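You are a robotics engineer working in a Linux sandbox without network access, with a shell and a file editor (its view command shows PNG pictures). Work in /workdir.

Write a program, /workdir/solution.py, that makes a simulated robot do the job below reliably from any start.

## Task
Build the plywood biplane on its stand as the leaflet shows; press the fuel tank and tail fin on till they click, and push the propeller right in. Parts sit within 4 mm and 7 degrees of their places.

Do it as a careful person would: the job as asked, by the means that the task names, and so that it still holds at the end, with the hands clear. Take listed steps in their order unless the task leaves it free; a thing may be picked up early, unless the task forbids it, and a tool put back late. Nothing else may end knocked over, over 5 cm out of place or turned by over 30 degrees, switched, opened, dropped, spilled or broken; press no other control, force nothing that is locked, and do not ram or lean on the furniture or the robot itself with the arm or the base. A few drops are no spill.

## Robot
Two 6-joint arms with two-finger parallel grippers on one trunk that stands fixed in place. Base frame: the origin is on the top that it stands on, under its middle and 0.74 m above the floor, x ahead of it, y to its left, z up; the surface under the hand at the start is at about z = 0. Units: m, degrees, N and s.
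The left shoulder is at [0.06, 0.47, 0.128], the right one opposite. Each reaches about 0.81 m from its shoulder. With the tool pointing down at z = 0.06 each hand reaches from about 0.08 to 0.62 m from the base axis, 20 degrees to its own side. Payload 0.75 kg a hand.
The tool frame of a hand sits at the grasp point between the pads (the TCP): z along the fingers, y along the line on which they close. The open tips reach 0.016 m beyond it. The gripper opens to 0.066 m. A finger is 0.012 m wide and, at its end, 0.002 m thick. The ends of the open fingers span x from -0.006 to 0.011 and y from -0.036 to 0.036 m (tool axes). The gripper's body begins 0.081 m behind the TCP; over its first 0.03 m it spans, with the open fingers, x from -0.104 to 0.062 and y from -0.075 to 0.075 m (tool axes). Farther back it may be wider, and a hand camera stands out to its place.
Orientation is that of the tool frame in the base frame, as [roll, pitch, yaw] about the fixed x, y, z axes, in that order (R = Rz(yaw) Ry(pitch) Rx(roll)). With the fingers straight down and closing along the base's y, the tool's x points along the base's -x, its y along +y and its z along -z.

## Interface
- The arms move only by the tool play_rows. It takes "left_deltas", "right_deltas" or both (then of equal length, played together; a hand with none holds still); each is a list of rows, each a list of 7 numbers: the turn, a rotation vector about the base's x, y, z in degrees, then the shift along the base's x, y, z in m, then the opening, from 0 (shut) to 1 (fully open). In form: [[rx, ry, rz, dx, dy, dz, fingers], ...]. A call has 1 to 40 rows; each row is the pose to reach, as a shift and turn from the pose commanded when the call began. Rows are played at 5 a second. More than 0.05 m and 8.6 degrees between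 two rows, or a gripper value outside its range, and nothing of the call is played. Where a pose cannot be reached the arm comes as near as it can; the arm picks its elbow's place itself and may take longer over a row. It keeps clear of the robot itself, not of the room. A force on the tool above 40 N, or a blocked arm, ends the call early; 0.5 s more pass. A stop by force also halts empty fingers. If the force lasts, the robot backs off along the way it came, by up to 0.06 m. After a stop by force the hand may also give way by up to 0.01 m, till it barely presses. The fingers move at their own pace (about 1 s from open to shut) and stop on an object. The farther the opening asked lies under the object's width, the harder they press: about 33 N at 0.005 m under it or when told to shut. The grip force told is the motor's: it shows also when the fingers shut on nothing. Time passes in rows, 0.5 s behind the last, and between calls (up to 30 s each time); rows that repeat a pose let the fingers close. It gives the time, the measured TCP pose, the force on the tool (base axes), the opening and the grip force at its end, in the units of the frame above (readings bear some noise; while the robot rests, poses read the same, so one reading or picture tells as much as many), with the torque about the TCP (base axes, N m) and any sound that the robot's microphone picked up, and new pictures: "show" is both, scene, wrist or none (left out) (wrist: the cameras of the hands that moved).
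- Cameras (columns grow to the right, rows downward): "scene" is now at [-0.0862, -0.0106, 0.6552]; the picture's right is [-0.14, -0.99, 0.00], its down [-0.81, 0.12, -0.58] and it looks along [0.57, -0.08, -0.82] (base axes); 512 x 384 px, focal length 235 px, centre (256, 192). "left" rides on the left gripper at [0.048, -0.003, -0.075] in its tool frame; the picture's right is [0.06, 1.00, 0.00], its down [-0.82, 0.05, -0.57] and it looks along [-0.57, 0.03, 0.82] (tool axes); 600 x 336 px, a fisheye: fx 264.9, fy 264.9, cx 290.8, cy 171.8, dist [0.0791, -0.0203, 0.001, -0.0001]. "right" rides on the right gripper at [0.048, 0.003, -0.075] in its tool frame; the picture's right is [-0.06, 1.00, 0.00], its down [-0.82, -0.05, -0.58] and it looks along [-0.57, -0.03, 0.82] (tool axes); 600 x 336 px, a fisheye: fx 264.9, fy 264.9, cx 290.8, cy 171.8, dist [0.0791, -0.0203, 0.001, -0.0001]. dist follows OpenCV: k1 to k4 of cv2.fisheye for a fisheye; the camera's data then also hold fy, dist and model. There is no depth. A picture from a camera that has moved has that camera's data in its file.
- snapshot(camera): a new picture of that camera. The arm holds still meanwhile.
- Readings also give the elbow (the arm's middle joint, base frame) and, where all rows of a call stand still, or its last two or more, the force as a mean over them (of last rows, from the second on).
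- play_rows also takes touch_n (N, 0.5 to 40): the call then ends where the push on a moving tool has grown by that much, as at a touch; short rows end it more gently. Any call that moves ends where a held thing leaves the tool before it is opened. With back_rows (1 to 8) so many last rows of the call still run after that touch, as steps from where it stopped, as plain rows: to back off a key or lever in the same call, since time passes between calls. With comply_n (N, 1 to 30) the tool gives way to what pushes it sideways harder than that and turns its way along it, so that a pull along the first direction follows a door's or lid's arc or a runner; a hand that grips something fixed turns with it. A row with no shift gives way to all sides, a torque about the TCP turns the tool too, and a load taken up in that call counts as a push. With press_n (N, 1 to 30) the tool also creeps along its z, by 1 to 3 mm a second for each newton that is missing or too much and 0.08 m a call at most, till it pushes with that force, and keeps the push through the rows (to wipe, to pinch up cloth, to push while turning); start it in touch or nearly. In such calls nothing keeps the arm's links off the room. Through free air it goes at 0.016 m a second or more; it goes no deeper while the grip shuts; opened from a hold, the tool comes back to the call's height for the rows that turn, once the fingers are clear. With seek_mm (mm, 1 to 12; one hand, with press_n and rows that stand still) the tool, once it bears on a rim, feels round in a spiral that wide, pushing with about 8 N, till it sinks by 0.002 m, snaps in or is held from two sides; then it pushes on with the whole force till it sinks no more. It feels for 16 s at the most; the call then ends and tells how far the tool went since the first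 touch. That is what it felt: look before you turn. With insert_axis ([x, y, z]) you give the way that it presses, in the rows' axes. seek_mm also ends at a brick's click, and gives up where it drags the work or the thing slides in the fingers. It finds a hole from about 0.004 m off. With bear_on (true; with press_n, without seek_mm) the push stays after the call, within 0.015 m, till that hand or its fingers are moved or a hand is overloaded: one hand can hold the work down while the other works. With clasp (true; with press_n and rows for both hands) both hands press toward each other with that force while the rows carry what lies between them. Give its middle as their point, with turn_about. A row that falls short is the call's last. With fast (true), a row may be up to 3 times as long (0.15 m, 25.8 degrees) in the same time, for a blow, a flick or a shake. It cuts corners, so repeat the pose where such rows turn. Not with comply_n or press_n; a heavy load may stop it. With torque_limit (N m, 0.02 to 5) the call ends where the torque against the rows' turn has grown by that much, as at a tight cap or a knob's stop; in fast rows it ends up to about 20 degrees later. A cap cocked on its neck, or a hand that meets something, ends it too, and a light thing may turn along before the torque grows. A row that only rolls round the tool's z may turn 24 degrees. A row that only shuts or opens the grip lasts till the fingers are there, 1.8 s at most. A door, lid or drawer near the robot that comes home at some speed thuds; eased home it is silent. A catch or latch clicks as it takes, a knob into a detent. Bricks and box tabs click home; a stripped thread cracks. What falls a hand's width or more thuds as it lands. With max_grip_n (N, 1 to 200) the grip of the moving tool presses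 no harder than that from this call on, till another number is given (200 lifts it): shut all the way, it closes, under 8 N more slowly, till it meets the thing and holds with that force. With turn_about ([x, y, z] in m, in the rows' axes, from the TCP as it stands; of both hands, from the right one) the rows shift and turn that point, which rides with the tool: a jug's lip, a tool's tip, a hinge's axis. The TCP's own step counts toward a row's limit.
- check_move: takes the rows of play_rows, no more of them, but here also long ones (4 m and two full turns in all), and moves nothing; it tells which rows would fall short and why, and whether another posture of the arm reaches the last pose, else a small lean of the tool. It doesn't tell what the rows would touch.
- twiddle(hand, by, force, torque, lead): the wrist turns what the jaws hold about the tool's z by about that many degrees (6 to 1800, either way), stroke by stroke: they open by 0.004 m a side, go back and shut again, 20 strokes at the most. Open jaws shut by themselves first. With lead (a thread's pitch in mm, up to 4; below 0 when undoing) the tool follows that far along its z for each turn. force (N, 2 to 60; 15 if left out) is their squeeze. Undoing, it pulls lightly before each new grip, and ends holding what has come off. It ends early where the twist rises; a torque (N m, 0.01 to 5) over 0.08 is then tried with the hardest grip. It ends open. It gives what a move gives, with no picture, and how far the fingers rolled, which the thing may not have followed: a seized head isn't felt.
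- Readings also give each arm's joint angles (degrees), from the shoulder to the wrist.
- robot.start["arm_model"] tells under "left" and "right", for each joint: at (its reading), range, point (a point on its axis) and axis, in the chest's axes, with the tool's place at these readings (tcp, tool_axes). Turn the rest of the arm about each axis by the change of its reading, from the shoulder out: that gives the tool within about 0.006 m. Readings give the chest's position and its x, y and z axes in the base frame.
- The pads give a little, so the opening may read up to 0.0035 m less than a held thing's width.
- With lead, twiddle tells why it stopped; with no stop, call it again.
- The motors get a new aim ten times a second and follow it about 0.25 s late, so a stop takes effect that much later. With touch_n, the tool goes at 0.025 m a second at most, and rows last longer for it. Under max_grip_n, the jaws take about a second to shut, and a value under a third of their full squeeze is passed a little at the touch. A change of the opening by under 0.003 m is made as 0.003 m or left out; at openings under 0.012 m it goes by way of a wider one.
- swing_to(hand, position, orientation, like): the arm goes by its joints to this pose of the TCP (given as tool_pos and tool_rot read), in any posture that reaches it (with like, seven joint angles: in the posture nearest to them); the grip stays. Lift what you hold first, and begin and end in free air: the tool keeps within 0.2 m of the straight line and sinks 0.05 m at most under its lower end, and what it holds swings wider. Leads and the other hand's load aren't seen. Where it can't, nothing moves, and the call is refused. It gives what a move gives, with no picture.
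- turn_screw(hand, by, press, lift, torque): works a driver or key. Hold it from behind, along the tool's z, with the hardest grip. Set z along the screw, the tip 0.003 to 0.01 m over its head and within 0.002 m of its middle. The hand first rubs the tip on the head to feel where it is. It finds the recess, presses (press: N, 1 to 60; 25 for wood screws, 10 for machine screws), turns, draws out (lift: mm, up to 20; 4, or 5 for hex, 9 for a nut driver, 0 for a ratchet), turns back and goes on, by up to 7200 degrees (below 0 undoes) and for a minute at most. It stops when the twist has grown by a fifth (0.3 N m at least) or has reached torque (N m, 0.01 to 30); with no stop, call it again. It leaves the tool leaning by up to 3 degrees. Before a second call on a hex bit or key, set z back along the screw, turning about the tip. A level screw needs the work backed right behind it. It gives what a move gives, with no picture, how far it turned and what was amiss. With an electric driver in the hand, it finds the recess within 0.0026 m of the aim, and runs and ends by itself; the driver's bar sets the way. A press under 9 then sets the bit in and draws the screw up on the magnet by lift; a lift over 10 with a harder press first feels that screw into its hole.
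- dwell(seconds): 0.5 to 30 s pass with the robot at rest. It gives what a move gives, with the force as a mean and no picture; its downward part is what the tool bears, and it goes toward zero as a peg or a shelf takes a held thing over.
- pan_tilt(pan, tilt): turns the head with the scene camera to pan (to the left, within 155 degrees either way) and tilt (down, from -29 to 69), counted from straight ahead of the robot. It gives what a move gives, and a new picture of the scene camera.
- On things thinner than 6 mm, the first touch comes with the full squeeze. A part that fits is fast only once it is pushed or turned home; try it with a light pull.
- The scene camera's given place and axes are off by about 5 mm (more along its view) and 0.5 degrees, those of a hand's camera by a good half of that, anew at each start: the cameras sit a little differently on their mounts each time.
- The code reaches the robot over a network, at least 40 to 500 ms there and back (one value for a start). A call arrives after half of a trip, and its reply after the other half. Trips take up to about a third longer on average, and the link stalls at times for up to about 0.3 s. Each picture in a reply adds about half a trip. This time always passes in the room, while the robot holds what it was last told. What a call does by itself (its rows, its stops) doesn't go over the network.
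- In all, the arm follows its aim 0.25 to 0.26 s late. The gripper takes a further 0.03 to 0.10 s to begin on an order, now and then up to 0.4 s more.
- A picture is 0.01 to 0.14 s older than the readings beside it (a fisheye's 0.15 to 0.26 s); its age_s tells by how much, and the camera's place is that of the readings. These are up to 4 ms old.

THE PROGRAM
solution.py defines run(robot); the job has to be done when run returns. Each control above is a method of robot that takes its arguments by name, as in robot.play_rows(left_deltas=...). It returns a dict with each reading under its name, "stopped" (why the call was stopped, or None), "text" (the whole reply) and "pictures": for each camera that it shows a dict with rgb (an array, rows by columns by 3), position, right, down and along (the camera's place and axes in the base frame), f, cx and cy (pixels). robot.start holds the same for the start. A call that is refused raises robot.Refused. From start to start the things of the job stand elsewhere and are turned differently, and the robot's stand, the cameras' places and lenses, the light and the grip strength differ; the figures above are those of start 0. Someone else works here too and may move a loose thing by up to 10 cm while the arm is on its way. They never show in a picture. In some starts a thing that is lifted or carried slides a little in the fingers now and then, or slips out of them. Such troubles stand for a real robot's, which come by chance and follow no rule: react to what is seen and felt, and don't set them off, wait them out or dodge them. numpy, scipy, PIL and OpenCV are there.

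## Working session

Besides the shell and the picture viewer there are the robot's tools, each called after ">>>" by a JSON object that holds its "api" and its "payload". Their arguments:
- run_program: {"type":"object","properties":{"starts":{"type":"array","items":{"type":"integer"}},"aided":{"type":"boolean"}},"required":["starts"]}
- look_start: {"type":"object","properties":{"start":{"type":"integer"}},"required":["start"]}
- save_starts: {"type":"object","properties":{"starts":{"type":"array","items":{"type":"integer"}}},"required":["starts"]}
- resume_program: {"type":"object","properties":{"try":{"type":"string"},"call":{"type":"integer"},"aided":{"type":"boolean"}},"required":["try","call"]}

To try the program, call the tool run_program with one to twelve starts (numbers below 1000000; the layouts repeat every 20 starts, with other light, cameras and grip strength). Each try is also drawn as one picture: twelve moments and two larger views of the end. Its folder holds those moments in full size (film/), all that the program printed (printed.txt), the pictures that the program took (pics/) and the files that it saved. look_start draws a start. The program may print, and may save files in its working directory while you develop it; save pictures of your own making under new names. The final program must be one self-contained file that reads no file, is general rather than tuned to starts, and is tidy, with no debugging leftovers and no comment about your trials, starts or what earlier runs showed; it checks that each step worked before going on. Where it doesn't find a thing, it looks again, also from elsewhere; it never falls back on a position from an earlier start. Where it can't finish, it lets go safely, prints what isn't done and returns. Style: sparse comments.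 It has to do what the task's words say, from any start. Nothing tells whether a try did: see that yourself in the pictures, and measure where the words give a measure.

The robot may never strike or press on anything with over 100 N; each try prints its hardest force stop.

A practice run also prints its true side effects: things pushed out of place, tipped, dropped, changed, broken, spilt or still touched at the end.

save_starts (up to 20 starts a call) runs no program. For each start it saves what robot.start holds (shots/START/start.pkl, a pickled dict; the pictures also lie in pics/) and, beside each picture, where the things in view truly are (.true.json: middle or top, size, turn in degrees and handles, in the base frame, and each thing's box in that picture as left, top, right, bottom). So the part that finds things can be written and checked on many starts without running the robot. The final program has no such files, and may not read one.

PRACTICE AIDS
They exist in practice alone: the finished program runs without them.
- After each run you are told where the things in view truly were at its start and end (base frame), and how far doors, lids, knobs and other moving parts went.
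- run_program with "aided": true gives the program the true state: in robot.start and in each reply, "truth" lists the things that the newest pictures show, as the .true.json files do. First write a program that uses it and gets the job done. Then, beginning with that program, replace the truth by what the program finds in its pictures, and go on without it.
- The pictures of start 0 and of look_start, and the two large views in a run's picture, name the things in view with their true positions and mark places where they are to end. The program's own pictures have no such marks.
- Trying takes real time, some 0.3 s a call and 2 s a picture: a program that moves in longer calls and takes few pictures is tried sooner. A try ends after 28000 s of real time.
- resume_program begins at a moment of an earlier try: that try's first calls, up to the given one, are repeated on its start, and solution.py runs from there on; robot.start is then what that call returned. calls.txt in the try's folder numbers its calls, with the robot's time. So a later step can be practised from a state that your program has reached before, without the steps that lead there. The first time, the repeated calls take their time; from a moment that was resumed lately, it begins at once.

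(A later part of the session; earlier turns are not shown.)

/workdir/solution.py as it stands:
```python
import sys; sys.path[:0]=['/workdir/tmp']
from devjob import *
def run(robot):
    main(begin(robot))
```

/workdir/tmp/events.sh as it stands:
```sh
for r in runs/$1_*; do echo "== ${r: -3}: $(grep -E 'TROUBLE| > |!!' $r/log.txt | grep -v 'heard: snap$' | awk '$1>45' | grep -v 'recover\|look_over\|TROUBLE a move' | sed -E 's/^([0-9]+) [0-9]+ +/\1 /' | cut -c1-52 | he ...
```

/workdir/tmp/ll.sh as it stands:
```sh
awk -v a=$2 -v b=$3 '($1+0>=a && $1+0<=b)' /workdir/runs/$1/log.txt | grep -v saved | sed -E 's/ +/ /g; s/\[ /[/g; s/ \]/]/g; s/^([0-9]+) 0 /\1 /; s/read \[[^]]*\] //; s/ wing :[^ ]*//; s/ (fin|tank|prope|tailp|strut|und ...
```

>>> {"api": "run_program", "payload": {"starts": [440,441,442,443,444,445,446,447,448,449,462,465]}}

```text
start 440: the program ran to its end; ended at 954 s after 421 calls; force stops 0; side effects: none; picture: runs/068_start440/film.png
truly, at the start (base frame, m): biplane stand middle [0.252, -0.013, 0.041], turned 118.0 degrees; undercarriage middle [0.281, -0.161, 0.036], turned 176.0 degrees; lower wing middle [0.275, 0.263, 0.028], turned -91.0 degrees; fuselage middle [0.29, -0.547, 0.035], turned -94.0 degrees; wing strut middle [0.247, -0.376, 0.036], turned -93.0 degrees; wing strut middle [0.244, -0.414, 0.036], turned -93.0 degrees; upper wing middle [0.348, 0.262, 0.028], turned -91.0 degrees; tailplane middle [0.206, 0.336, 0.028], turned -91.0 degrees; propeller middle [0.258, -0.452, 0.043], turned -3.0 degrees; fuel tank middle [0.135, 0.202, 0.007], turned 89.0 degrees; tail fin middle [0.203, 0.177, 0.038], turned -1.0 degrees; wing parts board middle [0.28, 0.263, 0.013], turned -91.0 degrees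; fuselage parts board middle [0.293, -0.363, 0.025], turned -93.0 degrees; biplane leaflet middle [0.534, -0.045, 0.133], turned -93.0 degrees
truly, at the end (base frame, m): biplane stand middle [0.252, -0.015, 0.041], turned 117.0 degrees; undercarriage middle [0.275, -0.003, 0.043], turned 117.0 degrees; lower wing middle [0.275, -0.003, 0.063], turned -63.0 degrees; fuselage middle [0.249, -0.016, 0.101], turned 118.0 degrees; wing strut middle [0.239, 0.067, 0.092], turned -63.0 degrees; wing strut middle [0.31, -0.072, 0.092], turned -63.0 degrees; upper wing middle [0.274, -0.003, 0.121], turned -63.0 degrees; tailplane middle [0.189, -0.047, 0.095], turned 117.0 degrees; propeller middle [0.319, 0.02, 0.086], turned 118.0 degrees; fuel tank middle [0.275, -0.003, 0.131], turned -63.0 degrees; tail fin middle [0.187, -0.048, 0.12], turned 118.0 degrees; fuselage parts board middle [0.293, -0.363, 0.025], turned -93.0 degrees; wing parts board middle [0.28, 0.263, 0.013], turned -91.0 degrees; biplane leaflet middle [0.534, -0.045, 0.133], turned -93.0 degrees
done 10

start 441: the program ran to its end; ended at 1065 s after 444 calls; force stops 0; side effects: none; picture: runs/068_start441/film.png
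truly, at the start (base frame, m): biplane stand middle [0.328, 0.07, 0.041], turned -101.0 degrees; undercarriage middle [0.294, -0.165, 0.04], turned -83.0 degrees; lower wing middle [0.33, 0.356, 0.028], turned -94.0 degrees; fuselage middle [0.167, -0.164, 0.035], turned -166.0 degrees; wing strut middle [0.307, -0.246, 0.036], turned -83.0 degrees; wing strut middle [0.312, -0.284, 0.036], turned -83.0 degrees; upper wing middle [0.403, 0.35, 0.028], turned -94.0 degrees; tailplane middle [0.265, 0.433, 0.028], turned -94.0 degrees; propeller middle [0.332, -0.318, 0.043], turned 7.0 degrees; fuel tank middle [0.194, 0.308, 0.007], turned 14.0 degrees; tail fin middle [0.17, 0.223, 0.006], turned -116.0 degrees; wing parts board middle [0.335, 0.355, 0.013], turned -94.0 degrees; fuselage parts board middle [0.35, -0.224, 0.025], turned -83.0 degrees; biplane leaflet middle [0.602, 0.047, 0.133], turned -93.0 degrees
truly, at the end (base frame, m): biplane stand middle [0.326, 0.067, 0.041], turned -100.0 degrees; undercarriage middle [0.301, 0.072, 0.043], turned -100.0 degrees; lower wing middle [0.301, 0.072, 0.063], turned -99.0 degrees; fuselage middle [0.329, 0.067, 0.101], turned -99.0 degrees; wing strut middle [0.288, -0.005, 0.092], turned -99.0 degrees; wing strut middle [0.313, 0.149, 0.092], turned -99.0 degrees; upper wing middle [0.301, 0.072, 0.121], turned -99.0 degrees; tailplane middle [0.397, 0.057, 0.095], turned -99.0 degrees; propeller middle [0.251, 0.079, 0.086], turned -99.0 degrees; fuel tank middle [0.3, 0.072, 0.131], turned 82.0 degrees; tail fin middle [0.398, 0.057, 0.12], turned -99.0 degrees; wing parts board middle [0.335, 0.355, 0.013], turned -94.0 degrees; fuselage parts board middle [0.35, -0.225, 0.025], turned -83.0 degrees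; biplane leaflet middle [0.602, 0.047, 0.133], turned -93.0 degrees
done 10

start 442: the program ran to its end; ended at 970 s after 417 calls; force stops 0; side effects: none; picture: runs/068_start442/film.png
truly, at the start (base frame, m): biplane stand middle [0.299, 0.051, 0.041], turned 159.0 degrees; undercarriage middle [0.118, -0.034, 0.036], turned -122.0 degrees; lower wing middle [0.281, 0.391, 0.028], turned -93.0 degrees; fuselage middle [0.322, -0.239, 0.051], turned -178.0 degrees; wing strut middle [0.225, -0.273, 0.036], turned -88.0 degrees; wing strut middle [0.226, -0.311, 0.036], turned -88.0 degrees; upper wing middle [0.354, 0.388, 0.028], turned -93.0 degrees; tailplane middle [0.213, 0.467, 0.028], turned -93.0 degrees; propeller middle [0.243, -0.347, 0.043], turned 2.0 degrees; fuel tank middle [0.168, 0.298, 0.015], turned -94.0 degrees; tail fin middle [0.166, 0.157, 0.006], turned 32.0 degrees; biplane leaflet middle [0.524, 0.098, 0.133], turned -93.0 degrees; wing parts board middle [0.286, 0.391, 0.013], turned -93.0 degrees; fuselage parts board middle [0.27, -0.256, 0.025], turned -88.0 degrees
truly, at the end (base frame, m): biplane stand middle [0.298, 0.049, 0.041], turned 159.0 degrees; undercarriage middle [0.308, 0.073, 0.043], turned 159.0 degrees; lower wing middle [0.307, 0.073, 0.063], turned -22.0 degrees; fuselage middle [0.297, 0.047, 0.101], turned 158.0 degrees; wing strut middle [0.235, 0.103, 0.092], turned -22.0 degrees; wing strut middle [0.38, 0.044, 0.092], turned -22.0 degrees; upper wing middle [0.308, 0.073, 0.121], turned -22.0 degrees; tailplane middle [0.272, -0.017, 0.095], turned 159.0 degrees; propeller middle [0.326, 0.12, 0.086], turned 157.0 degrees; fuel tank middle [0.308, 0.074, 0.131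], turned -22.0 degrees; tail fin middle [0.271, -0.018, 0.12], turned 158.0 degrees; wing parts board middle [0.286, 0.391, 0.013], turned -93.0 degrees; fuselage parts board middle [0.27, -0.256, 0.025], turned -89.0 degrees; biplane leaflet middle [0.524, 0.098, 0.133], turned -93.0 degrees
done 10

start 443: the program ran to its end; ended at 1494 s after 592 calls; force stops 0; side effects: none; picture: runs/068_start443/film.png
truly, at the start (base frame, m): biplane stand middle [0.305, 0.044, 0.041], turned 93.0 degrees; undercarriage middle [0.153, -0.343, 0.036], turned 90.0 degrees; lower wing middle [0.27, 0.344, 0.028], turned -108.0 degrees; fuselage middle [0.14, -0.102, 0.035], turned 177.0 degrees; wing strut middle [0.24, -0.277, 0.036], turned -91.0 degrees; wing strut middle [0.24, -0.315, 0.036], turned -91.0 degrees; upper wing middle [0.339, 0.322, 0.028], turned -108.0 degrees; tailplane middle [0.224, 0.435, 0.028], turned -108.0 degrees; propeller middle [0.256, -0.351, 0.043], turned -1.0 degrees; fuel tank middle [0.157, 0.367, 0.007], turned 52.0 degrees; tail fin middle [0.21, 0.198, 0.006], turned 143.0 degrees; wing parts board middle [0.274, 0.343, 0.013], turned -108.0 degrees; biplane leaflet middle [0.546, 0.076, 0.133], turned -92.0 degrees; fuselage parts board middle [0.287, -0.261, 0.025], turned -91.0 degrees
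truly, at the end (base frame, m): biplane stand middle [0.303, 0.04, 0.041], turned 91.0 degrees; undercarriage middle [0.329, 0.041, 0.043], turned -89.0 degrees; lower wing middle [0.329, 0.041, 0.063], turned -89.0 degrees; fuselage middle [0.301, 0.04, 0.101], turned 92.0 degrees; wing strut middle [0.328, 0.119, 0.092], turned -89.0 degrees; wing strut middle [0.33, -0.037, 0.092], turned -89.0 degrees; upper wing middle [0.329, 0.041, 0.121], turned -89.0 degrees; tailplane middle [0.232, 0.038, 0.095], turned 92.0 degrees; propeller middle [0.379, 0.043, 0.086], turned 91.0 degrees; fuel tank middle [0.329, 0.041, 0.131], turned 92.0 degrees; tail fin middle [0.231, 0.038, 0.12], turned 92.0 degrees; wing parts board middle [0.274, 0.343, 0.013], turned -108.0 degrees; fuselage parts board middle [0.286, -0.262, 0.025], turned -91.0 degrees; biplane leaflet middle [0.546, 0.076, 0.133], turned -92.0 degrees
done 10

start 444: the program ran to its end; ended at 1059 s after 493 calls; force stops 0; side effects: none; picture: runs/068_start444/film.png
truly, at the start (base frame, m): biplane stand middle [0.248, -0.054, 0.041], turned -91.0 degrees; undercarriage middle [0.252, -0.292, 0.04], turned -86.0 degrees; lower wing middle [0.291, 0.18, 0.028], turned -86.0 degrees; fuselage middle [0.251, -0.171, 0.035], turned -72.0 degrees; wing strut middle [0.26, -0.374, 0.036], turned -86.0 degrees; wing strut middle [0.262, -0.412, 0.036], turned -86.0 degrees; upper wing middle [0.364, 0.185, 0.028], turned -86.0 degrees; tailplane middle [0.216, 0.248, 0.028], turned -86.0 degrees; propeller middle [0.281, -0.447, 0.043], turned 4.0 degrees; fuel tank middle [0.222, 0.154, 0.023], turned 4.0 degrees; tail fin middle [0.127, 0.126, 0.006], turned -52.0 degrees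; fuselage parts board middle [0.304, -0.355, 0.025], turned -86.0 degrees; wing parts board middle [0.296, 0.18, 0.013], turned -86.0 degrees; biplane leaflet middle [0.568, -0.005, 0.133], turned -89.0 degrees
truly, at the end (base frame, m): biplane stand middle [0.248, -0.057, 0.041], turned -90.0 degrees; undercarriage middle [0.222, -0.057, 0.043], turned -90.0 degrees; lower wing middle [0.221, -0.057, 0.063], turned -89.0 degrees; fuselage middle [0.25, -0.056, 0.101], turned -89.0 degrees; wing strut middle [0.222, -0.135, 0.092], turned -89.0 degrees; wing strut middle [0.221, 0.021, 0.092], turned -90.0 degrees; upper wing middle [0.222, -0.057, 0.121], turned -89.0 degrees; tailplane middle [0.318, -0.055, 0.095], turned -89.0 degrees; propeller middle [0.171, -0.058, 0.086], turned -89.0 degrees; fuel tank middle [0.221, -0.057, 0.131], turned -89.0 degrees; tail fin middle [0.32, -0.055, 0.12], turned -89.0 degrees; fuselage parts board middle [0.303, -0.355, 0.025], turned -86.0 degrees; wing parts board middle [0.296, 0.18, 0.013], turned -86.0 degrees; biplane leaflet middle [0.568, -0.005, 0.133], turned -89.0 degrees
done 10

start 445: the program ran to its end; ended at 1183 s after 478 calls; force stops 0; side effects: none; picture: runs/068_start445/film.png
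truly, at the start (base frame, m): biplane stand middle [0.318, -0.022, 0.041], turned 159.0 degrees; undercarriage middle [0.301, -0.227, 0.04], turned -95.0 degrees; lower wing middle [0.341, 0.3, 0.028], turned -91.0 degrees; fuselage middle [0.396, -0.286, 0.051], turned 175.0 degrees; wing strut middle [0.296, -0.309, 0.036], turned -95.0 degrees; wing strut middle [0.292, -0.346, 0.036], turned -95.0 degrees; upper wing middle [0.414, 0.298, 0.028], turned -91.0 degrees; tailplane middle [0.272, 0.374, 0.028], turned -91.0 degrees; propeller middle [0.305, -0.384, 0.043], turned -5.0 degrees; fuel tank middle [0.274, 0.211, 0.023], turned -106.0 degrees; tail fin middle [0.363, 0.132, 0.006], turned -140.0 degrees; fuselage parts board middle [0.343, -0.297, 0.025], turned -95.0 degrees; wing parts board middle [0.346, 0.3, 0.013], turned -91.0 degrees; biplane leaflet middle [0.585, 0.051, 0.133], turned -86.0 degrees
truly, at the end (base frame, m): biplane stand middle [0.315, -0.027, 0.041], turned 160.0 degrees; undercarriage middle [0.324, -0.002, 0.043], turned -20.0 degrees; lower wing middle [0.324, -0.002, 0.063], turned -20.0 degrees; fuselage middle [0.314, -0.029, 0.101], turned 160.0 degrees; wing strut middle [0.251, 0.024, 0.092], turned -20.0 degrees; wing strut middle [0.397, -0.028, 0.092], turned -20.0 degrees; upper wing middle [0.324, -0.002, 0.121], turned -20.0 degrees; tailplane middle [0.291, -0.093, 0.095], turned 160.0 degrees; propeller middle [0.341, 0.045, 0.086], turned 160.0 degrees; fuel tank middle [0.324, -0.002, 0.131], turned 160.0 degrees; tail fin middle [0.29, -0.095, 0.12], turned 161.0 degrees; fuselage parts board middle [0.341, -0.297, 0.025], turned -95.0 degrees; wing parts board middle [0.346, 0.3, 0.013], turned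 -91.0 degrees; biplane leaflet middle [0.585, 0.051, 0.133], turned -86.0 degrees
done 10

start 446: the program ran to its end; ended at 1038 s after 478 calls; force stops 0; side effects: none; picture: runs/068_start446/film.png
truly, at the start (base frame, m): biplane stand middle [0.301, 0.059, 0.041], turned -69.0 degrees; undercarriage middle [0.055, -0.098, 0.036], turned 94.0 degrees; lower wing middle [0.332, 0.326, 0.028], turned -94.0 degrees; fuselage middle [0.372, -0.19, 0.051], turned -164.0 degrees; wing strut middle [0.286, -0.246, 0.036], turned -74.0 degrees; wing strut middle [0.296, -0.283, 0.036], turned -74.0 degrees; upper wing middle [0.405, 0.321, 0.028], turned -94.0 degrees; tailplane middle [0.266, 0.402, 0.028], turned -94.0 degrees; propeller middle [0.321, -0.314, 0.043], turned 16.0 degrees; fuel tank middle [0.189, 0.376, 0.007], turned 151.0 degrees; tail fin middle [0.196, 0.222, 0.009], turned -152.0 degrees; fuselage parts board middle [0.326, -0.219, 0.025], turned -74.0 degrees; wing parts board middle [0.337, 0.325, 0.013], turned -94.0 degrees; biplane leaflet middle [0.598, 0.067, 0.133], turned -95.0 degrees
truly, at the end (base frame, m): biplane stand middle [0.3, 0.055, 0.041], turned -69.0 degrees; undercarriage middle [0.276, 0.046, 0.043], turned -69.0 degrees; lower wing middle [0.276, 0.046, 0.063], turned -69.0 degrees; fuselage middle [0.302, 0.056, 0.101], turned -68.0 degrees; wing strut middle [0.303, -0.027, 0.092], turned -69.0 degrees; wing strut middle [0.248, 0.119, 0.092], turned -69.0 degrees; upper wing middle [0.276, 0.046, 0.121], turned -69.0 degrees; tailplane middle [0.366, 0.082, 0.095], turned -68.0 degrees; propeller middle [0.229, 0.027, 0.086], turned -67.0 degrees; fuel tank middle [0.276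, 0.046, 0.131], turned 112.0 degrees; tail fin middle [0.367, 0.082, 0.12], turned -68.0 degrees; wing parts board middle [0.337, 0.325, 0.013], turned -94.0 degrees; fuselage parts board middle [0.322, -0.22, 0.025], turned -75.0 degrees; biplane leaflet middle [0.598, 0.067, 0.133], turned -95.0 degrees
done 10

start 447: the program ran to its end; ended at 894 s after 396 calls; force stops 0; side effects: none; picture: runs/068_start447/film.png
truly, at the start (base frame, m): biplane stand middle [0.286, 0.019, 0.041], turned -26.0 degrees; undercarriage middle [0.305, -0.179, 0.04], turned -93.0 degrees; lower wing middle [0.333, 0.362, 0.028], turned -85.0 degrees; fuselage middle [0.402, -0.235, 0.051], turned 177.0 degrees; wing strut middle [0.303, -0.261, 0.036], turned -93.0 degrees; wing strut middle [0.3, -0.299, 0.036], turned -93.0 degrees; upper wing middle [0.406, 0.369, 0.028], turned -85.0 degrees; tailplane middle [0.256, 0.427, 0.028], turned -85.0 degrees; propeller middle [0.314, -0.336, 0.043], turned -3.0 degrees; fuel tank middle [0.191, 0.33, 0.007], turned 93.0 degrees; tail fin middle [0.155, 0.189, 0.006], turned 44.0 degrees; fuselage parts board middle [0.349, -0.248, 0.025], turned -93.0 degrees; wing parts board middle [0.338, 0.363, 0.013], turned -85.0 degrees; biplane leaflet middle [0.596, 0.088, 0.133], turned -92.0 degrees
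truly, at the end (base frame, m): biplane stand middle [0.285, 0.017, 0.041], turned -26.0 degrees; undercarriage middle [0.274, -0.007, 0.043], turned -26.0 degrees; lower wing middle [0.274, -0.007, 0.063], turned -26.0 degrees; fuselage middle [0.287, 0.019, 0.101], turned -26.0 degrees; wing strut middle [0.344, -0.041, 0.092], turned -26.0 degrees; wing strut middle [0.204, 0.028, 0.092], turned -26.0 degrees; upper wing middle [0.274, -0.006, 0.121], turned -26.0 degrees; tailplane middle [0.317, 0.081, 0.095], turned -26.0 degrees; propeller middle [0.252, -0.051, 0.086], turned -26.0 degrees; fuel tank middle [0.274, -0.006, 0.131], turned -26.0 degrees; tail fin middle [0.318, 0.082, 0.12], turned -26.0 degrees; wing parts board middle [0.338, 0.363, 0.013], turned -85.0 degrees; fuselage parts board middle [0.348, -0.249, 0.025], turned -93.0 degrees; biplane leaflet middle [0.596, 0.088, 0.133], turned -92.0 degrees
done 10

start 448: the program ran to its end; ended at 1229 s after 491 calls; force stops 0; side effects: none; picture: runs/068_start448/film.png
truly, at the start (base frame, m): biplane stand middle [0.333, -0.012, 0.041], turned -83.0 degrees; undercarriage middle [0.124, -0.224, 0.036], turned -71.0 degrees; lower wing middle [0.318, 0.302, 0.028], turned -94.0 degrees; fuselage middle [0.16, -0.117, 0.035], turned 93.0 degrees; wing strut middle [0.279, -0.296, 0.036], turned -87.0 degrees; wing strut middle [0.281, -0.334, 0.036], turned -87.0 degrees; upper wing middle [0.391, 0.297, 0.028], turned -94.0 degrees; tailplane middle [0.253, 0.38, 0.028], turned -94.0 degrees; propeller middle [0.299, -0.37, 0.043], turned 3.0 degrees; fuel tank middle [0.277, 0.158, 0.01], turned 87.0 degrees; tail fin middle [0.158, 0.111, 0.006], turned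 142.0 degrees; fuselage parts board middle [0.324, -0.278, 0.025], turned -87.0 degrees; wing parts board middle [0.323, 0.302, 0.013], turned -94.0 degrees; biplane leaflet middle [0.584, -0.013, 0.133], turned -80.0 degrees
truly, at the end (base frame, m): biplane stand middle [0.333, -0.014, 0.041], turned -83.0 degrees; lower wing middle [0.307, -0.017, 0.063], turned -83.0 degrees; fuselage middle [0.336, -0.014, 0.101], turned -83.0 degrees; wing strut middle [0.316, -0.095, 0.092], turned -83.0 degrees; wing strut middle [0.298, 0.06, 0.092], turned -83.0 degrees; upper wing middle [0.307, -0.018, 0.121], turned -83.0 degrees; tailplane middle [0.404, -0.005, 0.095], turned -83.0 degrees; propeller middle [0.258, -0.024, 0.086], turned -83.0 degrees; fuel tank middle [0.307, -0.018, 0.131], turned 98.0 degrees; tail fin middle [0.405, -0.005, 0.12], turned -82.0 degrees; wing parts board middle [0.323, 0.302, 0.013], turned -94.0 degrees; fuselage parts board middle [0.323, -0.278, 0.025], turned -87.0 degrees; biplane leaflet middle [0.584, -0.013, 0.133], turned -80.0 degrees
done 10

start 449: the program ran to its end; ended at 1054 s after 465 calls; force stops 0; side effects: none; picture: runs/068_start449/film.png
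truly, at the start (base frame, m): biplane stand middle [0.295, -0.093, 0.041], turned -166.0 degrees; undercarriage middle [0.28, -0.281, 0.04], turned -93.0 degrees; lower wing middle [0.274, 0.274, 0.028], turned -66.0 degrees; fuselage middle [0.377, -0.336, 0.051], turned 177.0 degrees; wing strut middle [0.278, -0.363, 0.036], turned -93.0 degrees; wing strut middle [0.276, -0.401, 0.036], turned -93.0 degrees; upper wing middle [0.34, 0.304, 0.028], turned -66.0 degrees; tailplane middle [0.179, 0.311, 0.028], turned -66.0 degrees; propeller middle [0.291, -0.438, 0.043], turned -3.0 degrees; fuel tank middle [0.359, 0.067, 0.007], turned 67.0 degrees; tail fin middle [0.242, 0.053, 0.006], turned 68.0 degrees; wing parts board middle [0.278, 0.276, 0.013], turned -66.0 degrees; fuselage parts board middle [0.325, -0.349, 0.025], turned -93.0 degrees; biplane leaflet middle [0.59, -0.08, 0.133], turned -86.0 degrees
truly, at the end (base frame, m): biplane stand middle [0.295, -0.093, 0.041], turned -167.0 degrees; undercarriage middle [0.289, -0.068, 0.043], turned 14.0 degrees; lower wing middle [0.289, -0.068, 0.063], turned -166.0 degrees; fuselage middle [0.295, -0.096, 0.101], turned -166.0 degrees; wing strut middle [0.213, -0.087, 0.092], turned 14.0 degrees; wing strut middle [0.364, -0.049, 0.092], turned -166.0 degrees; upper wing middle [0.289, -0.068, 0.121], turned -166.0 degrees; tailplane middle [0.312, -0.162, 0.095], turned -166.0 degrees; propeller middle [0.277, -0.02, 0.086], turned -166.0 degrees; fuel tank middle [0.289, -0.068, 0.131], turned 14.0 degrees; tail fin middle [0.312, -0.164, 0.12], turned -166.0 degrees; fuselage parts board middle [0.323, -0.35, 0.025], turned -93.0 degrees; wing parts board middle [0.278, 0.276, 0.013], turned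 -66.0 degrees; biplane leaflet middle [0.59, -0.08, 0.133], turned -86.0 degrees
done 10

start 462: the program ran to its end; ended at 1066 s after 463 calls; force stops 0; side effects: none; picture: runs/068_start462/film.png
truly, at the start (base frame, m): biplane stand middle [0.299, 0.051, 0.041], turned 159.0 degrees; undercarriage middle [0.118, -0.034, 0.036], turned -122.0 degrees; lower wing middle [0.281, 0.391, 0.028], turned -93.0 degrees; fuselage middle [0.322, -0.239, 0.051], turned -178.0 degrees; wing strut middle [0.225, -0.273, 0.036], turned -88.0 degrees; wing strut middle [0.226, -0.311, 0.036], turned -88.0 degrees; upper wing middle [0.354, 0.388, 0.028], turned -93.0 degrees; tailplane middle [0.213, 0.467, 0.028], turned -93.0 degrees; propeller middle [0.243, -0.347, 0.043], turned 2.0 degrees; fuel tank middle [0.168, 0.298, 0.015], turned -94.0 degrees; tail fin middle [0.166, 0.157, 0.006], turned 32.0 degrees; biplane leaflet middle [0.524, 0.098, 0.133], turned -93.0 degrees; wing parts board middle [0.286, 0.391, 0.013], turned -93.0 degrees; fuselage parts board middle [0.27, -0.255, 0.025], turned -88.0 degrees
truly, at the end (base frame, m): biplane stand middle [0.298, 0.051, 0.041], turned 159.0 degrees; undercarriage middle [0.307, 0.076, 0.043], turned 159.0 degrees; lower wing middle [0.307, 0.076, 0.063], turned -21.0 degrees; fuselage middle [0.296, 0.049, 0.101], turned 159.0 degrees; wing strut middle [0.234, 0.104, 0.092], turned -21.0 degrees; wing strut middle [0.379, 0.047, 0.092], turned -22.0 degrees; upper wing middle [0.306, 0.076, 0.121], turned -22.0 degrees; tailplane middle [0.272, -0.015, 0.095], turned 159.0 degrees; propeller middle [0.324, 0.122, 0.086], turned 158.0 degrees; fuel tank middle [0.307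, 0.076, 0.131], turned -21.0 degrees; tail fin middle [0.271, -0.016, 0.12], turned 159.0 degrees; wing parts board middle [0.286, 0.391, 0.013], turned -93.0 degrees; fuselage parts board middle [0.27, -0.255, 0.025], turned -89.0 degrees; biplane leaflet middle [0.524, 0.098, 0.133], turned -93.0 degrees
done 10

start 465: the program ran to its end; ended at 1078 s after 486 calls; force stops 0; side effects: none; picture: runs/068_start465/film.png
truly, at the start (base frame, m): biplane stand middle [0.318, -0.022, 0.041], turned 159.0 degrees; undercarriage middle [0.301, -0.227, 0.04], turned -95.0 degrees; lower wing middle [0.341, 0.3, 0.028], turned -91.0 degrees; fuselage middle [0.396, -0.286, 0.051], turned 175.0 degrees; wing strut middle [0.296, -0.309, 0.036], turned -95.0 degrees; wing strut middle [0.292, -0.346, 0.036], turned -95.0 degrees; upper wing middle [0.414, 0.298, 0.028], turned -91.0 degrees; tailplane middle [0.272, 0.374, 0.028], turned -91.0 degrees; propeller middle [0.305, -0.384, 0.043], turned -5.0 degrees; fuel tank middle [0.274, 0.211, 0.023], turned -106.0 degrees; tail fin middle [0.363, 0.132, 0.006], turned -140.0 degrees; fuselage parts board middle [0.343, -0.297, 0.025], turned -95.0 degrees; wing parts board middle [0.346, 0.3, 0.013], turned -91.0 degrees; biplane leaflet middle [0.585, 0.051, 0.133], turned -86.0 degrees
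truly, at the end (base frame, m): biplane stand middle [0.316, -0.025, 0.041], turned 160.0 degrees; undercarriage middle [0.325, -0.001, 0.043], turned -20.0 degrees; lower wing middle [0.325, -0.001, 0.063], turned -19.0 degrees; fuselage middle [0.315, -0.027, 0.101], turned 160.0 degrees; wing strut middle [0.251, 0.025, 0.092], turned -19.0 degrees; wing strut middle [0.399, -0.026, 0.092], turned -19.0 degrees; upper wing middle [0.325, -0.001, 0.121], turned -19.0 degrees; tailplane middle [0.291, -0.091, 0.095], turned 160.0 degrees; propeller middle [0.342, 0.046, 0.086], turned 160.0 degrees; fuel tank middle [0.325, 0.0, 0.131], turned -20.0 degrees; tail fin middle [0.291, -0.093, 0.12], turned 161.0 degrees; fuselage parts board middle [0.34, -0.296, 0.025], turned -95.0 degrees; wing parts board middle [0.346, 0.3, 0.013], turned -91.0 degrees; biplane leaflet middle [0.585, 0.051, 0.133], turned -86.0 degrees
done 10
```

```bash
cd /workdir; bash tmp/events.sh 068 | cut -c1-420; for d in runs/068_*; do grep -E '^[0-9]+ [0-9]+ END' $d/log.txt | cut -c1-250; done
```

```text
== 440: 
== 441: 190 TROUBLE the lower wing is not where it should be|287 > withdraw tank |423 > press propeller (0.3,)|
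== 442: 396 > centre upper wing 68|
== 443: 175 TROUBLE the strut has turned in the fingers|190 > search strut|223 > withdraw strut |309 > press upper wing (6,)|322 TROUBLE the upper wing is not home|362 > drag tank|373 > towed [-40. -69.   0.   0.   0.   0.]|416 > press tank (12, 19, 26)|539 > withdraw propeller |569 > press propeller (0.3,)|
== 444: 437 > centre fin 52|454 > centre upper wing 68|474 > press propeller (0.3,)|
== 445: 362 > withdraw fin |377 > withdraw fin |456 > centre fin 52|
== 446: 70 > move_aside fin|83 > put_down left|104 !! play_rows stopped in row 14 (left hand): the |105 > search lower wing|452 > centre fin 52|
== 447: 
== 448: 48 > search tank|58 > search fin|
== 449: 415 > withdraw propeller |446 > press propeller (0.3,)|
== 462: 127 TROUBLE the undercarriage is not where it should|247 > press upper wing (6,)|260 TROUBLE the upper wing is not home|
== 465: 432 > centre fin 52|449 > centre upper wing 68|467 > press propeller (0.3,)|
421 954 END 10 un[ 0.3  0.2 -0.1] lo[ 0.2  0.5 -0.2] fu[0.2 0.2 0. ] st[-0.   0.1 -0.1] st[0.2 0.3 0. ] up[0.3 0.5 0. ] ta[0.3 0.2 0.3] ta[-0.2  0.1  0.3] fi[-0.2  0.   0.6] pr[ 0.5 -0.5 -0.4]
444 1065 END 10 un[ 0.4  0.2 -0.1] lo[ 0.5  0.2 -0.1] fu[-0.2 -0.1  0.1] st[ 0.7  1.5 -0.2] st[ 0.2 -1.2 -0.1] up[ 0.3  0.2 -0. ] ta[ 0.6 -0.3  0.4] ta[-2.1  0.1  0.2] fi[-2.  -0.4  0.6] pr[ 1.6 -0.7 -0.4]
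417 970 END 10 un[ 0.2  0.2 -0.2] lo[ 0.1  0.4 -0.2] fu[ 0.4  0.2 -0.1] st[ 0.1 -1.  -0.2] st[ 0.2  1.5 -0.2] up[-0.1  0.3 -0.1] ta[-0.   0.2  0.1] ta[1.4 0.1 0.3] fi[1.4 0.2 0.6] pr[-0.9 -0.4 -0.4]
592 1494 END 10 un[ 0.2 -0.3 -0.1] lo[ 0.3 -0.  -0.2] fu[-0.3 -0.3 -0. ] st[ 0.4 -0.6 -0.2] st[ 0.5  0.5 -0.2] up[ 0.3  0.  -0.1] ta[ 0.2 -0.2  0.3] ta[-1.4 -0.5  0.3] fi[-1.3 -0.4  0.6] pr[ 0.7 -0.9 -0.5]
493 1058 END 10 un[ 0.2 -0.  -0.2] lo[ 0.4 -0.  -0.4] fu[-0.3 -0.3  0.2] st[ 0.1  0.9 -0.2] st[ 0.3 -1.  -0.1] up[ 0.3 -0.2  0.1] ta[ 0.2 -0.5  0.4] ta[-1.6 -0.2  0.4] fi[-1.6 -0.6  1. ] pr[ 1.4 -1.3 -0.4]
478 1183 END 10 un[ 0.1  0.1 -0.2] lo[ 0.1  0.4 -0.3] fu[0.3 0.1 0. ] st[-0.1  0.9 -0.2] st[ 0.3 -0.5 -0.3] up[ 0.2  0.4 -0.2] ta[ 0.3 -0.   0.3] ta[0.1 0.2 0.4] fi[0.2 0.2 0.8] pr[ 0.4 -0.1 -0.8]
478 1038 END 10 un[ 0.2  0.1 -0.2] lo[ 0.2  0.2 -0.3] fu[-0.1 -0.  -0.1] st[ 0.4  0.1 -0.3] st[ 0.1  0.  -0.2] up[ 0.4  0.2 -0.2] ta[ 0.4 -0.1  0.1] ta[-1.1  0.3  0.1] fi[-1.1  0.   0.2] pr[ 1.4 -0.6 -0.6]
396 894 END 10 un[ 0.2 -0.  -0.1] lo[ 0.5 -0.2 -0.2] fu[0. 0. 0.] st[ 0.3 -0.4 -0.4] st[0.3 0.2 0.2] up[-0.2  0.1 -0.2] ta[0.  0.1 0.3] ta[0.1 0.2 0.4] fi[ 0.1 -0.1  0.6] pr[-0.2 -0.7 -0.5]
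491 1229 END 10 un[ 0.1  0.1 -0.1] lo[ 0.1  0.1 -0.2] fu[ 0.4  0.2 -0. ] st[ 0.1 -0.7 -0.3] st[ 0.1  0.6 -0.2] up[ 0.3  0.3 -0.2] ta[0.4 0.2 0.1] ta[0.5 0.2 0.1] fi[0.3 0.1 0.5] pr[ 0.5 -0.3 -0.5]
465 1054 END 10 un[ 0.2 -0.1 -0.2] lo[ 0.2  0.1 -0.3] fu[ 0.1 -0.3  0.1] st[ 0.3  1.  -0.5] st[ 0.1 -1.1 -0.2] up[ 0.2 -0.2  0. ] ta[ 0.3 -0.3  0.2] ta[-0.6 -0.2  0.2] fi[-0.3 -0.4  0.4] pr[ 0.7 -0.9 -0.4]
463 1066 END 10 un[ 0.2  0.3 -0. ] lo[ 0.2  0.5 -0.1] fu[0.6 0.1 0.1] st[ 0.2 -0.7 -0.3] st[0.3 1.5 0. ] up[0.5 0.4 0. ] ta[0.5 0.3 0.2] ta[ 1.1 -0.   0.4] fi[1.1 0.1 0.7] pr[-0.  -0.2 -0.5]
486 1078 END 10 un[ 0.2  0.1 -0.1] lo[ 0.1  0.1 -0.1] fu[ 0.4 -0.1  0.2] st[-0.   1.9  0.1] st[ 0.2 -2.  -0.4] up[ 0.5 -0.  -0. ] ta[ 0.4 -0.1  0.3] ta[ 0.6 -0.3  0.5] fi[0.4 0.  0.9] pr[ 0.3 -0.8 -0.6]
```

View /workdir/runs/068_start448/film.png

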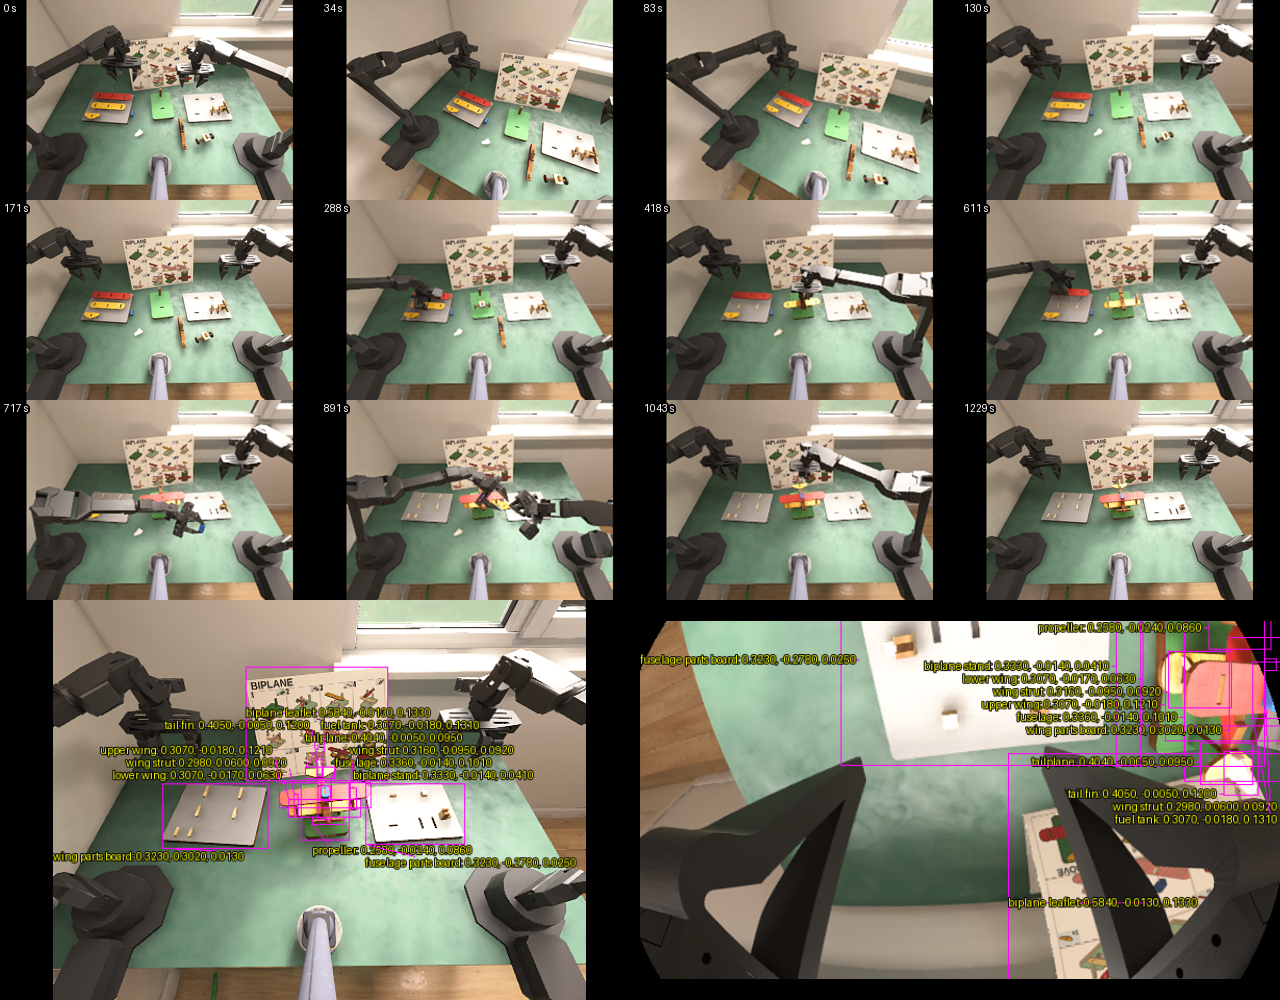

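```bash
cd /workdir; W=170 bash tmp/ll.sh 068_start443 160 190 | grep -v sway; echo ......; W=170 bash tmp/ll.sh 068_start443 292 345| grep -v sway; echo ....; W=170 bash tmp/ll.sh 068_start462 232 275 | grep -v sway
```

```text
161 look fusel:0.97/183 *strut:0.91/79
161 plan strut 1.9 [('right', 36, [-0.0, 0.0, 51.0], [0.5, 0.0, -0.9])]
164 look *stand:0.97/34 *lower:1.00/88 fusel:0.90/197 *strut:0.92/76 upper:0.77/80
164 stage [2.6 2.6 14. 1. 0. 0. 0.] seen [-0.1 4.3 35.8] rot [-2.1 2.2 0.2] S [308.4 40.6]
166 look *stand:0.96/31 *lower:0.98/97 fusel:0.87/188 *strut:0.91/71 upper:0.77/85
166 stage [2.6 2.6 14. 1. 0. 0. 0.] seen [3.8 3. 17.2] rot [-1.7 1.6 0.4] S [308.4 40.6]
168 look *stand:0.95/27 *lower:0.99/92 fusel:0.89/143 *strut:0.92/68 upper:0.81/79
168 stage [2.6 2.6 4. 1. 0. 0. 0.] seen [3.4 1.6 3.7] rot [-2. 1.7 0.1] S [308.3 40.6]
171 look *stand:0.77/22 *lower:1.00/75 fusel:0.73/162 *strut:0.88/66 upper:0.85/43
171 stage [-0.6 -0.6 -2.5 1. -0.2 -0.2 -2.] seen [0.4 2.5 -3.5] rot [-0.2 -2.2 1.6] S [306.9 40.1]
173 look *stand:0.00/0 *lower:1.00/78 fusel:0.89/150 *strut:0.74/67 upper:1.00/14
173 stage [0.2 1.2 -4. 0. -0.1 -0.1 -2.] seen [0.9 1.5 -2.8] rot [1.6 -8.1 -0.6] S [306.4 38.2]
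175 look *stand:0.00/0 *lower:0.91/110 fusel:0.81/162 *strut:0.96/114
175 TROUBLE the strut has turned in the fingers
175 > recover strut
179 468 > look_over
181 475 look stand:0.83/40 fusel:0.98/59 lower:0.71/33 upper:0.89/40
181 475 leaflet True [555. 73.]
184 look stand:0.28/46 fusel:0.08/44 lower:0.24/143 fusel:0.63/170 *strut:0.24/64 upper:0.34/148
184 misfit strut [0. -0. 0. 0.]
184 > look_over
186 487 look stand:0.83/39 fusel:0.97/63 lower:0.71/35 upper:0.90/39
186 487 leaflet True [557. 74.]
188 look stand:0.28/50 fusel:0.08/46 lower:0.19/126 fusel:0.68/171 *strut:0.22/59 upper:0.26/168
188 misfit strut [0. -0. 0. 0.]
188 > look_over
190 496 look stand:0.83/39 fusel:0.97/63 lower:0.67/36 upper:0.87/40
190 496 leaflet True [557. 73.]
190 496 > search strut
......
294 look *stand:0.90/68 fusel:0.94/26 *fusel:0.96/188 *upper:0.81/228
294 stage [-0.6 0.6 -1. 1. -0.2 0.2 -2.] seen [1.1 -3. -1.8] rot [-0.1 1.2 0.1] S [312.2 39.9]
296 look *stand:0.95/64 fusel:0.97/31 *fusel:0.96/209 *upper:0.83/226
296 stage [-2.5 2.6 -1. 1. -0.2 0.2 -2.] seen [-0.4 0.3 -5.2] rot [0.6 1.2 -0.3] S [311.2 40.]
298 look *stand:0.96/45 fusel:0.95/45 *fusel:0.97/232 *upper:0.89/200
298 stage [-0.2 0.1 -5.7 0. -0.1 0.1 -2.] seen [-0.2 -0. -6.8] rot [-0.2 0.6 -0.4] S [310.9 40.3]
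300 look *stand:0.90/54 fusel:0.99/55 *fusel:0.96/240 *upper:0.89/202
300 stage [0. 0. -8. 0. 0. 0. 0.] seen [-0.1 -0.3 -9.4] rot [-0. 0.8 -0.] S [310.7 39.9]
302 look *stand:0.95/65 fusel:0.98/58 *fusel:0.96/242 *upper:0.92/189
302 stage [0. 0. -13. 0. -0. -0. -1.] seen [0.2 -0.3 -15.5] rot [0.3 0.5 -0.3] S [310.6 39.9]
306 look *stand:0.90/61 fusel:0.94/97 *fusel:0.93/232 *upper:0.87/190
309 look stand:0.93/74 fusel:0.95/94 *fusel:0.93/145 *upper:0.78/150
309 misfit upper wing [0.3 2.9 1.9 0.]
309 > press upper wing (6,)
311 look *stand:0.91/14 fusel:0.99/35 lower:0.96/57 fusel:0.91/82 *upper:0.84/321
314 look stand:0.95/20 fusel:1.00/35 lower:0.97/94 fusel:0.93/105 *upper:0.84/334
322 look stand:0.95/18 fusel:1.00/32 lower:0.71/130 *fusel:0.81/110 *upper:0.91/290
322 misfit upper wing [0.1 3.2 2.4 0.3]
322 TROUBLE the upper wing is not home
322 > recover upper wing
325 look stand:0.92/18 fusel:1.00/31 lower:0.70/123 fusel:0.77/107 *upper:0.90/288
325 misfit upper wing [0. 3.4 2.4 0.3]
325 plan upper wing 0.1 [('left', 48, [0.0, 0.0, -1.0], [0.0, 0.0, -1.0])]
328 look *stand:0.96/63 fusel:0.95/106 fusel:0.95/218 *upper:0.82/174
330 look *stand:0.95/68 fusel:0.95/88 fusel:0.96/233 *upper:0.89/181
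334 839 took upper wing w 46.8 [-0.7 -0.1 -0.9 -0.2 0.2 0.2]
336 look *stand:0.95/41 fusel:0.85/30 fusel:0.96/152 *upper:0.86/240
336 plan upper wing 0.2 [('left', 48, [-2.0, -0.0, -2.0], [-0.0, -0.0, -1.0])]
338 look *stand:0.96/55 fusel:0.96/27 *fusel:0.97/162 *upper:0.84/242
338 stage [2.6 -2.6 14. 1. 0. 0. 0.] seen [2.8 -0.9 12.6] rot [0.1 -0.3 -0.4] S [310.9 39.8]
340 look *stand:0.95/54 fusel:0.90/25 *fusel:0.94/186 *upper:0.84/241
340 stage [2.6 -2.6 4. 1. 0. 0. 0.] seen [1.8 -2.6 4.3] rot [-0. 0.1 0.] S [310.9 39.8]
343 look *stand:0.96/67 fusel:0.90/26 *fusel:0.94/201 *upper:0.81/242
343 stage [-0.6 0.6 -1. 1. -0.2 0.2 -2.] seen [3. -2.9 -1.4] rot [0.1 1.6 -0.1] S [310.9 40.]
345 look *stand:0.93/73 fusel:0.93/29 *fusel:0.95/211 *upper:0.81/238
345 stage [-2.6 2.6 -1. 1. -0.2 0.2 -2.] seen [-0.5 0.3 -1.9] rot [0. 1.5 0.] S [310.5 40.2]
....
232 look *stand:0.97/72 fusel:0.98/54 *fusel:0.89/187 *upper:0.79/238
232 stage [-0.6 0.6 -1. 1. -0.2 0.2 -2.] seen [1.7 -1. -1.3] rot [-0. 2. 0.4] S [300.4 48.2]
234 look *stand:0.98/69 fusel:1.00/51 *fusel:0.90/214 *upper:0.81/228
234 stage [-2.6 2.4 -1. 1. -0.2 0.2 -2.] seen [-0.4 0.3 -4.7] rot [-0.3 0.6 -0.5] S [300.3 48.2]
236 look *stand:0.97/56 fusel:1.00/41 *fusel:0.93/228 *upper:0.79/203
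236 stage [-0.2 0.2 -5.2 0. -0.1 0.1 -2.] seen [-0.2 0.1 -6.6] rot [-0.3 -1.8 -0.4] S [300.5 48.1]
238 look *stand:0.96/67 fusel:0.99/35 *fusel:0.91/245 *upper:0.79/204
238 stage [0. 0. -8. 0. 0. 0. 0.] seen [-0.2 -0.2 -9.7] rot [-0.5 -0. -0.2] S [300.7 48.1]
240 look *stand:0.96/66 fusel:1.00/33 *fusel:0.92/254 *upper:0.73/190
240 stage [0. 0. -13. 0. -0. -0. -1.] seen [-0.2 0.2 -12.7] rot [0.2 2. -0.2] S [300.7 48.1]
244 look *stand:0.95/65 fusel:1.00/56 *fusel:0.90/226 *upper:0.76/182
247 look stand:0.94/74 fusel:0.98/71 *fusel:0.87/191 *upper:0.74/149
247 misfit upper wing [0.4 5.9 0.4 0.4]
247 > press upper wing (6,)
249 look *stand:0.94/53 fusel:0.96/133 lower:0.98/62 fusel:0.93/124 *upper:0.84/370
252 look stand:0.98/30 fusel:0.95/67 lower:0.99/95 fusel:0.93/145 *upper:0.72/364
260 look stand:0.85/49 fusel:0.95/80 lower:0.76/72 *fusel:0.81/170 *upper:0.90/251
260 misfit upper wing [0.7 5.3 0.6 0.2]
260 TROUBLE the upper wing is not home
260 > recover upper wing
263 look stand:0.90/48 fusel:0.94/80 lower:0.76/73 fusel:0.81/161 *upper:0.90/245
263 misfit upper wing [0.7 5. 0.7 0.1]
263 plan upper wing 0.1 [('left', 48, [0.0, 0.0, -1.0], [0.0, 0.0, -1.0])]
266 look *stand:0.95/69 fusel:0.98/64 fusel:0.89/207 *upper:0.75/178
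268 look *stand:0.97/73 fusel:0.97/53 fusel:0.87/238 *upper:0.77/192
271 618 took upper wing w 47.0 [-0.3 -0. 0.1 -0.1 0.1 0.2]
273 look *stand:0.97/34 fusel:0.99/60 fusel:0.96/135 *upper:0.84/236
273 plan upper wing 0.1 [('left', 48, [-0.0, 0.0, -2.0], [-0.0, 0.0, -1.0])]
275 look *stand:0.97/69 fusel:0.99/62 *fusel:0.91/150 *upper:0.79/239
275 stage [2.6 -2.6 14. 1. 0. 0. 0.] seen [2.4 -1.3 12.8] rot [0.1 -0.2 -0.1] S [300.1 48.3]
```

```bash
cd /workdir; df -h . | tail -1; ls runs | tail -30; cat tmp/bundle.py; wc -l src/*.py; diff -r src src_067 2>&1 | head
```

```text
/dev/vda        252G   47G   35G  58% /
065_start415
065_start9
066_start0
066_start18
066_start4
066_start415
067_start414
067_start415
067_start430
067_start431
067_start432
067_start433
067_start434
067_start435
067_start436
067_start437
067_start438
067_start439
068_start440
068_start441
068_start442
068_start443
068_start444
068_start445
068_start446
068_start447
068_start448
068_start449
068_start462
068_start465
import glob,re,sys
out=''
for f in sorted(glob.glob('/workdir/src/[a-i]_*.py')):
    s=open(f).read(); s=re.sub(r'^from [a-i]_\w+ import \*\n','',s); out+=('\n\n' if out else '')+s.rstrip('\n')+'\n'
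open(sys.argv[1] if len(sys.argv)>1 else '/workdir/solution.py','w').write(out); print(len(out.split('\n')),'lines')
   136 src/a_kin.py
   160 src/b_geo.py
    85 src/c_parts.py
   384 src/d_world.py
    52 src/e_arm.py
   255 src/f_rig.py
   269 src/g_plan.py
   394 src/h_find.py
   772 src/i_job.py
  2507 total
```

```bash
cd /workdir; export OMP_NUM_THREADS=1; python3 tmp/bundle.py; cmp solution.py tmp/bundle_067.py && echo same; mkdir -p /tmp/fk; cd /tmp/fk; time python3 /workdir/tmp/fake.py 7 2>&1 | tail -15
```

```text
2516 lines
same
the fingers did not close on the lower wing
the fingers did not close on the lower wing
the fingers did not close on the lower wing
the fingers did not close on the upper wing
the fingers did not close on the upper wing
the fingers did not close on the upper wing
The biplane is built.
real	1m7.866s
user	1m5.710s
sys	0m2.007s
```

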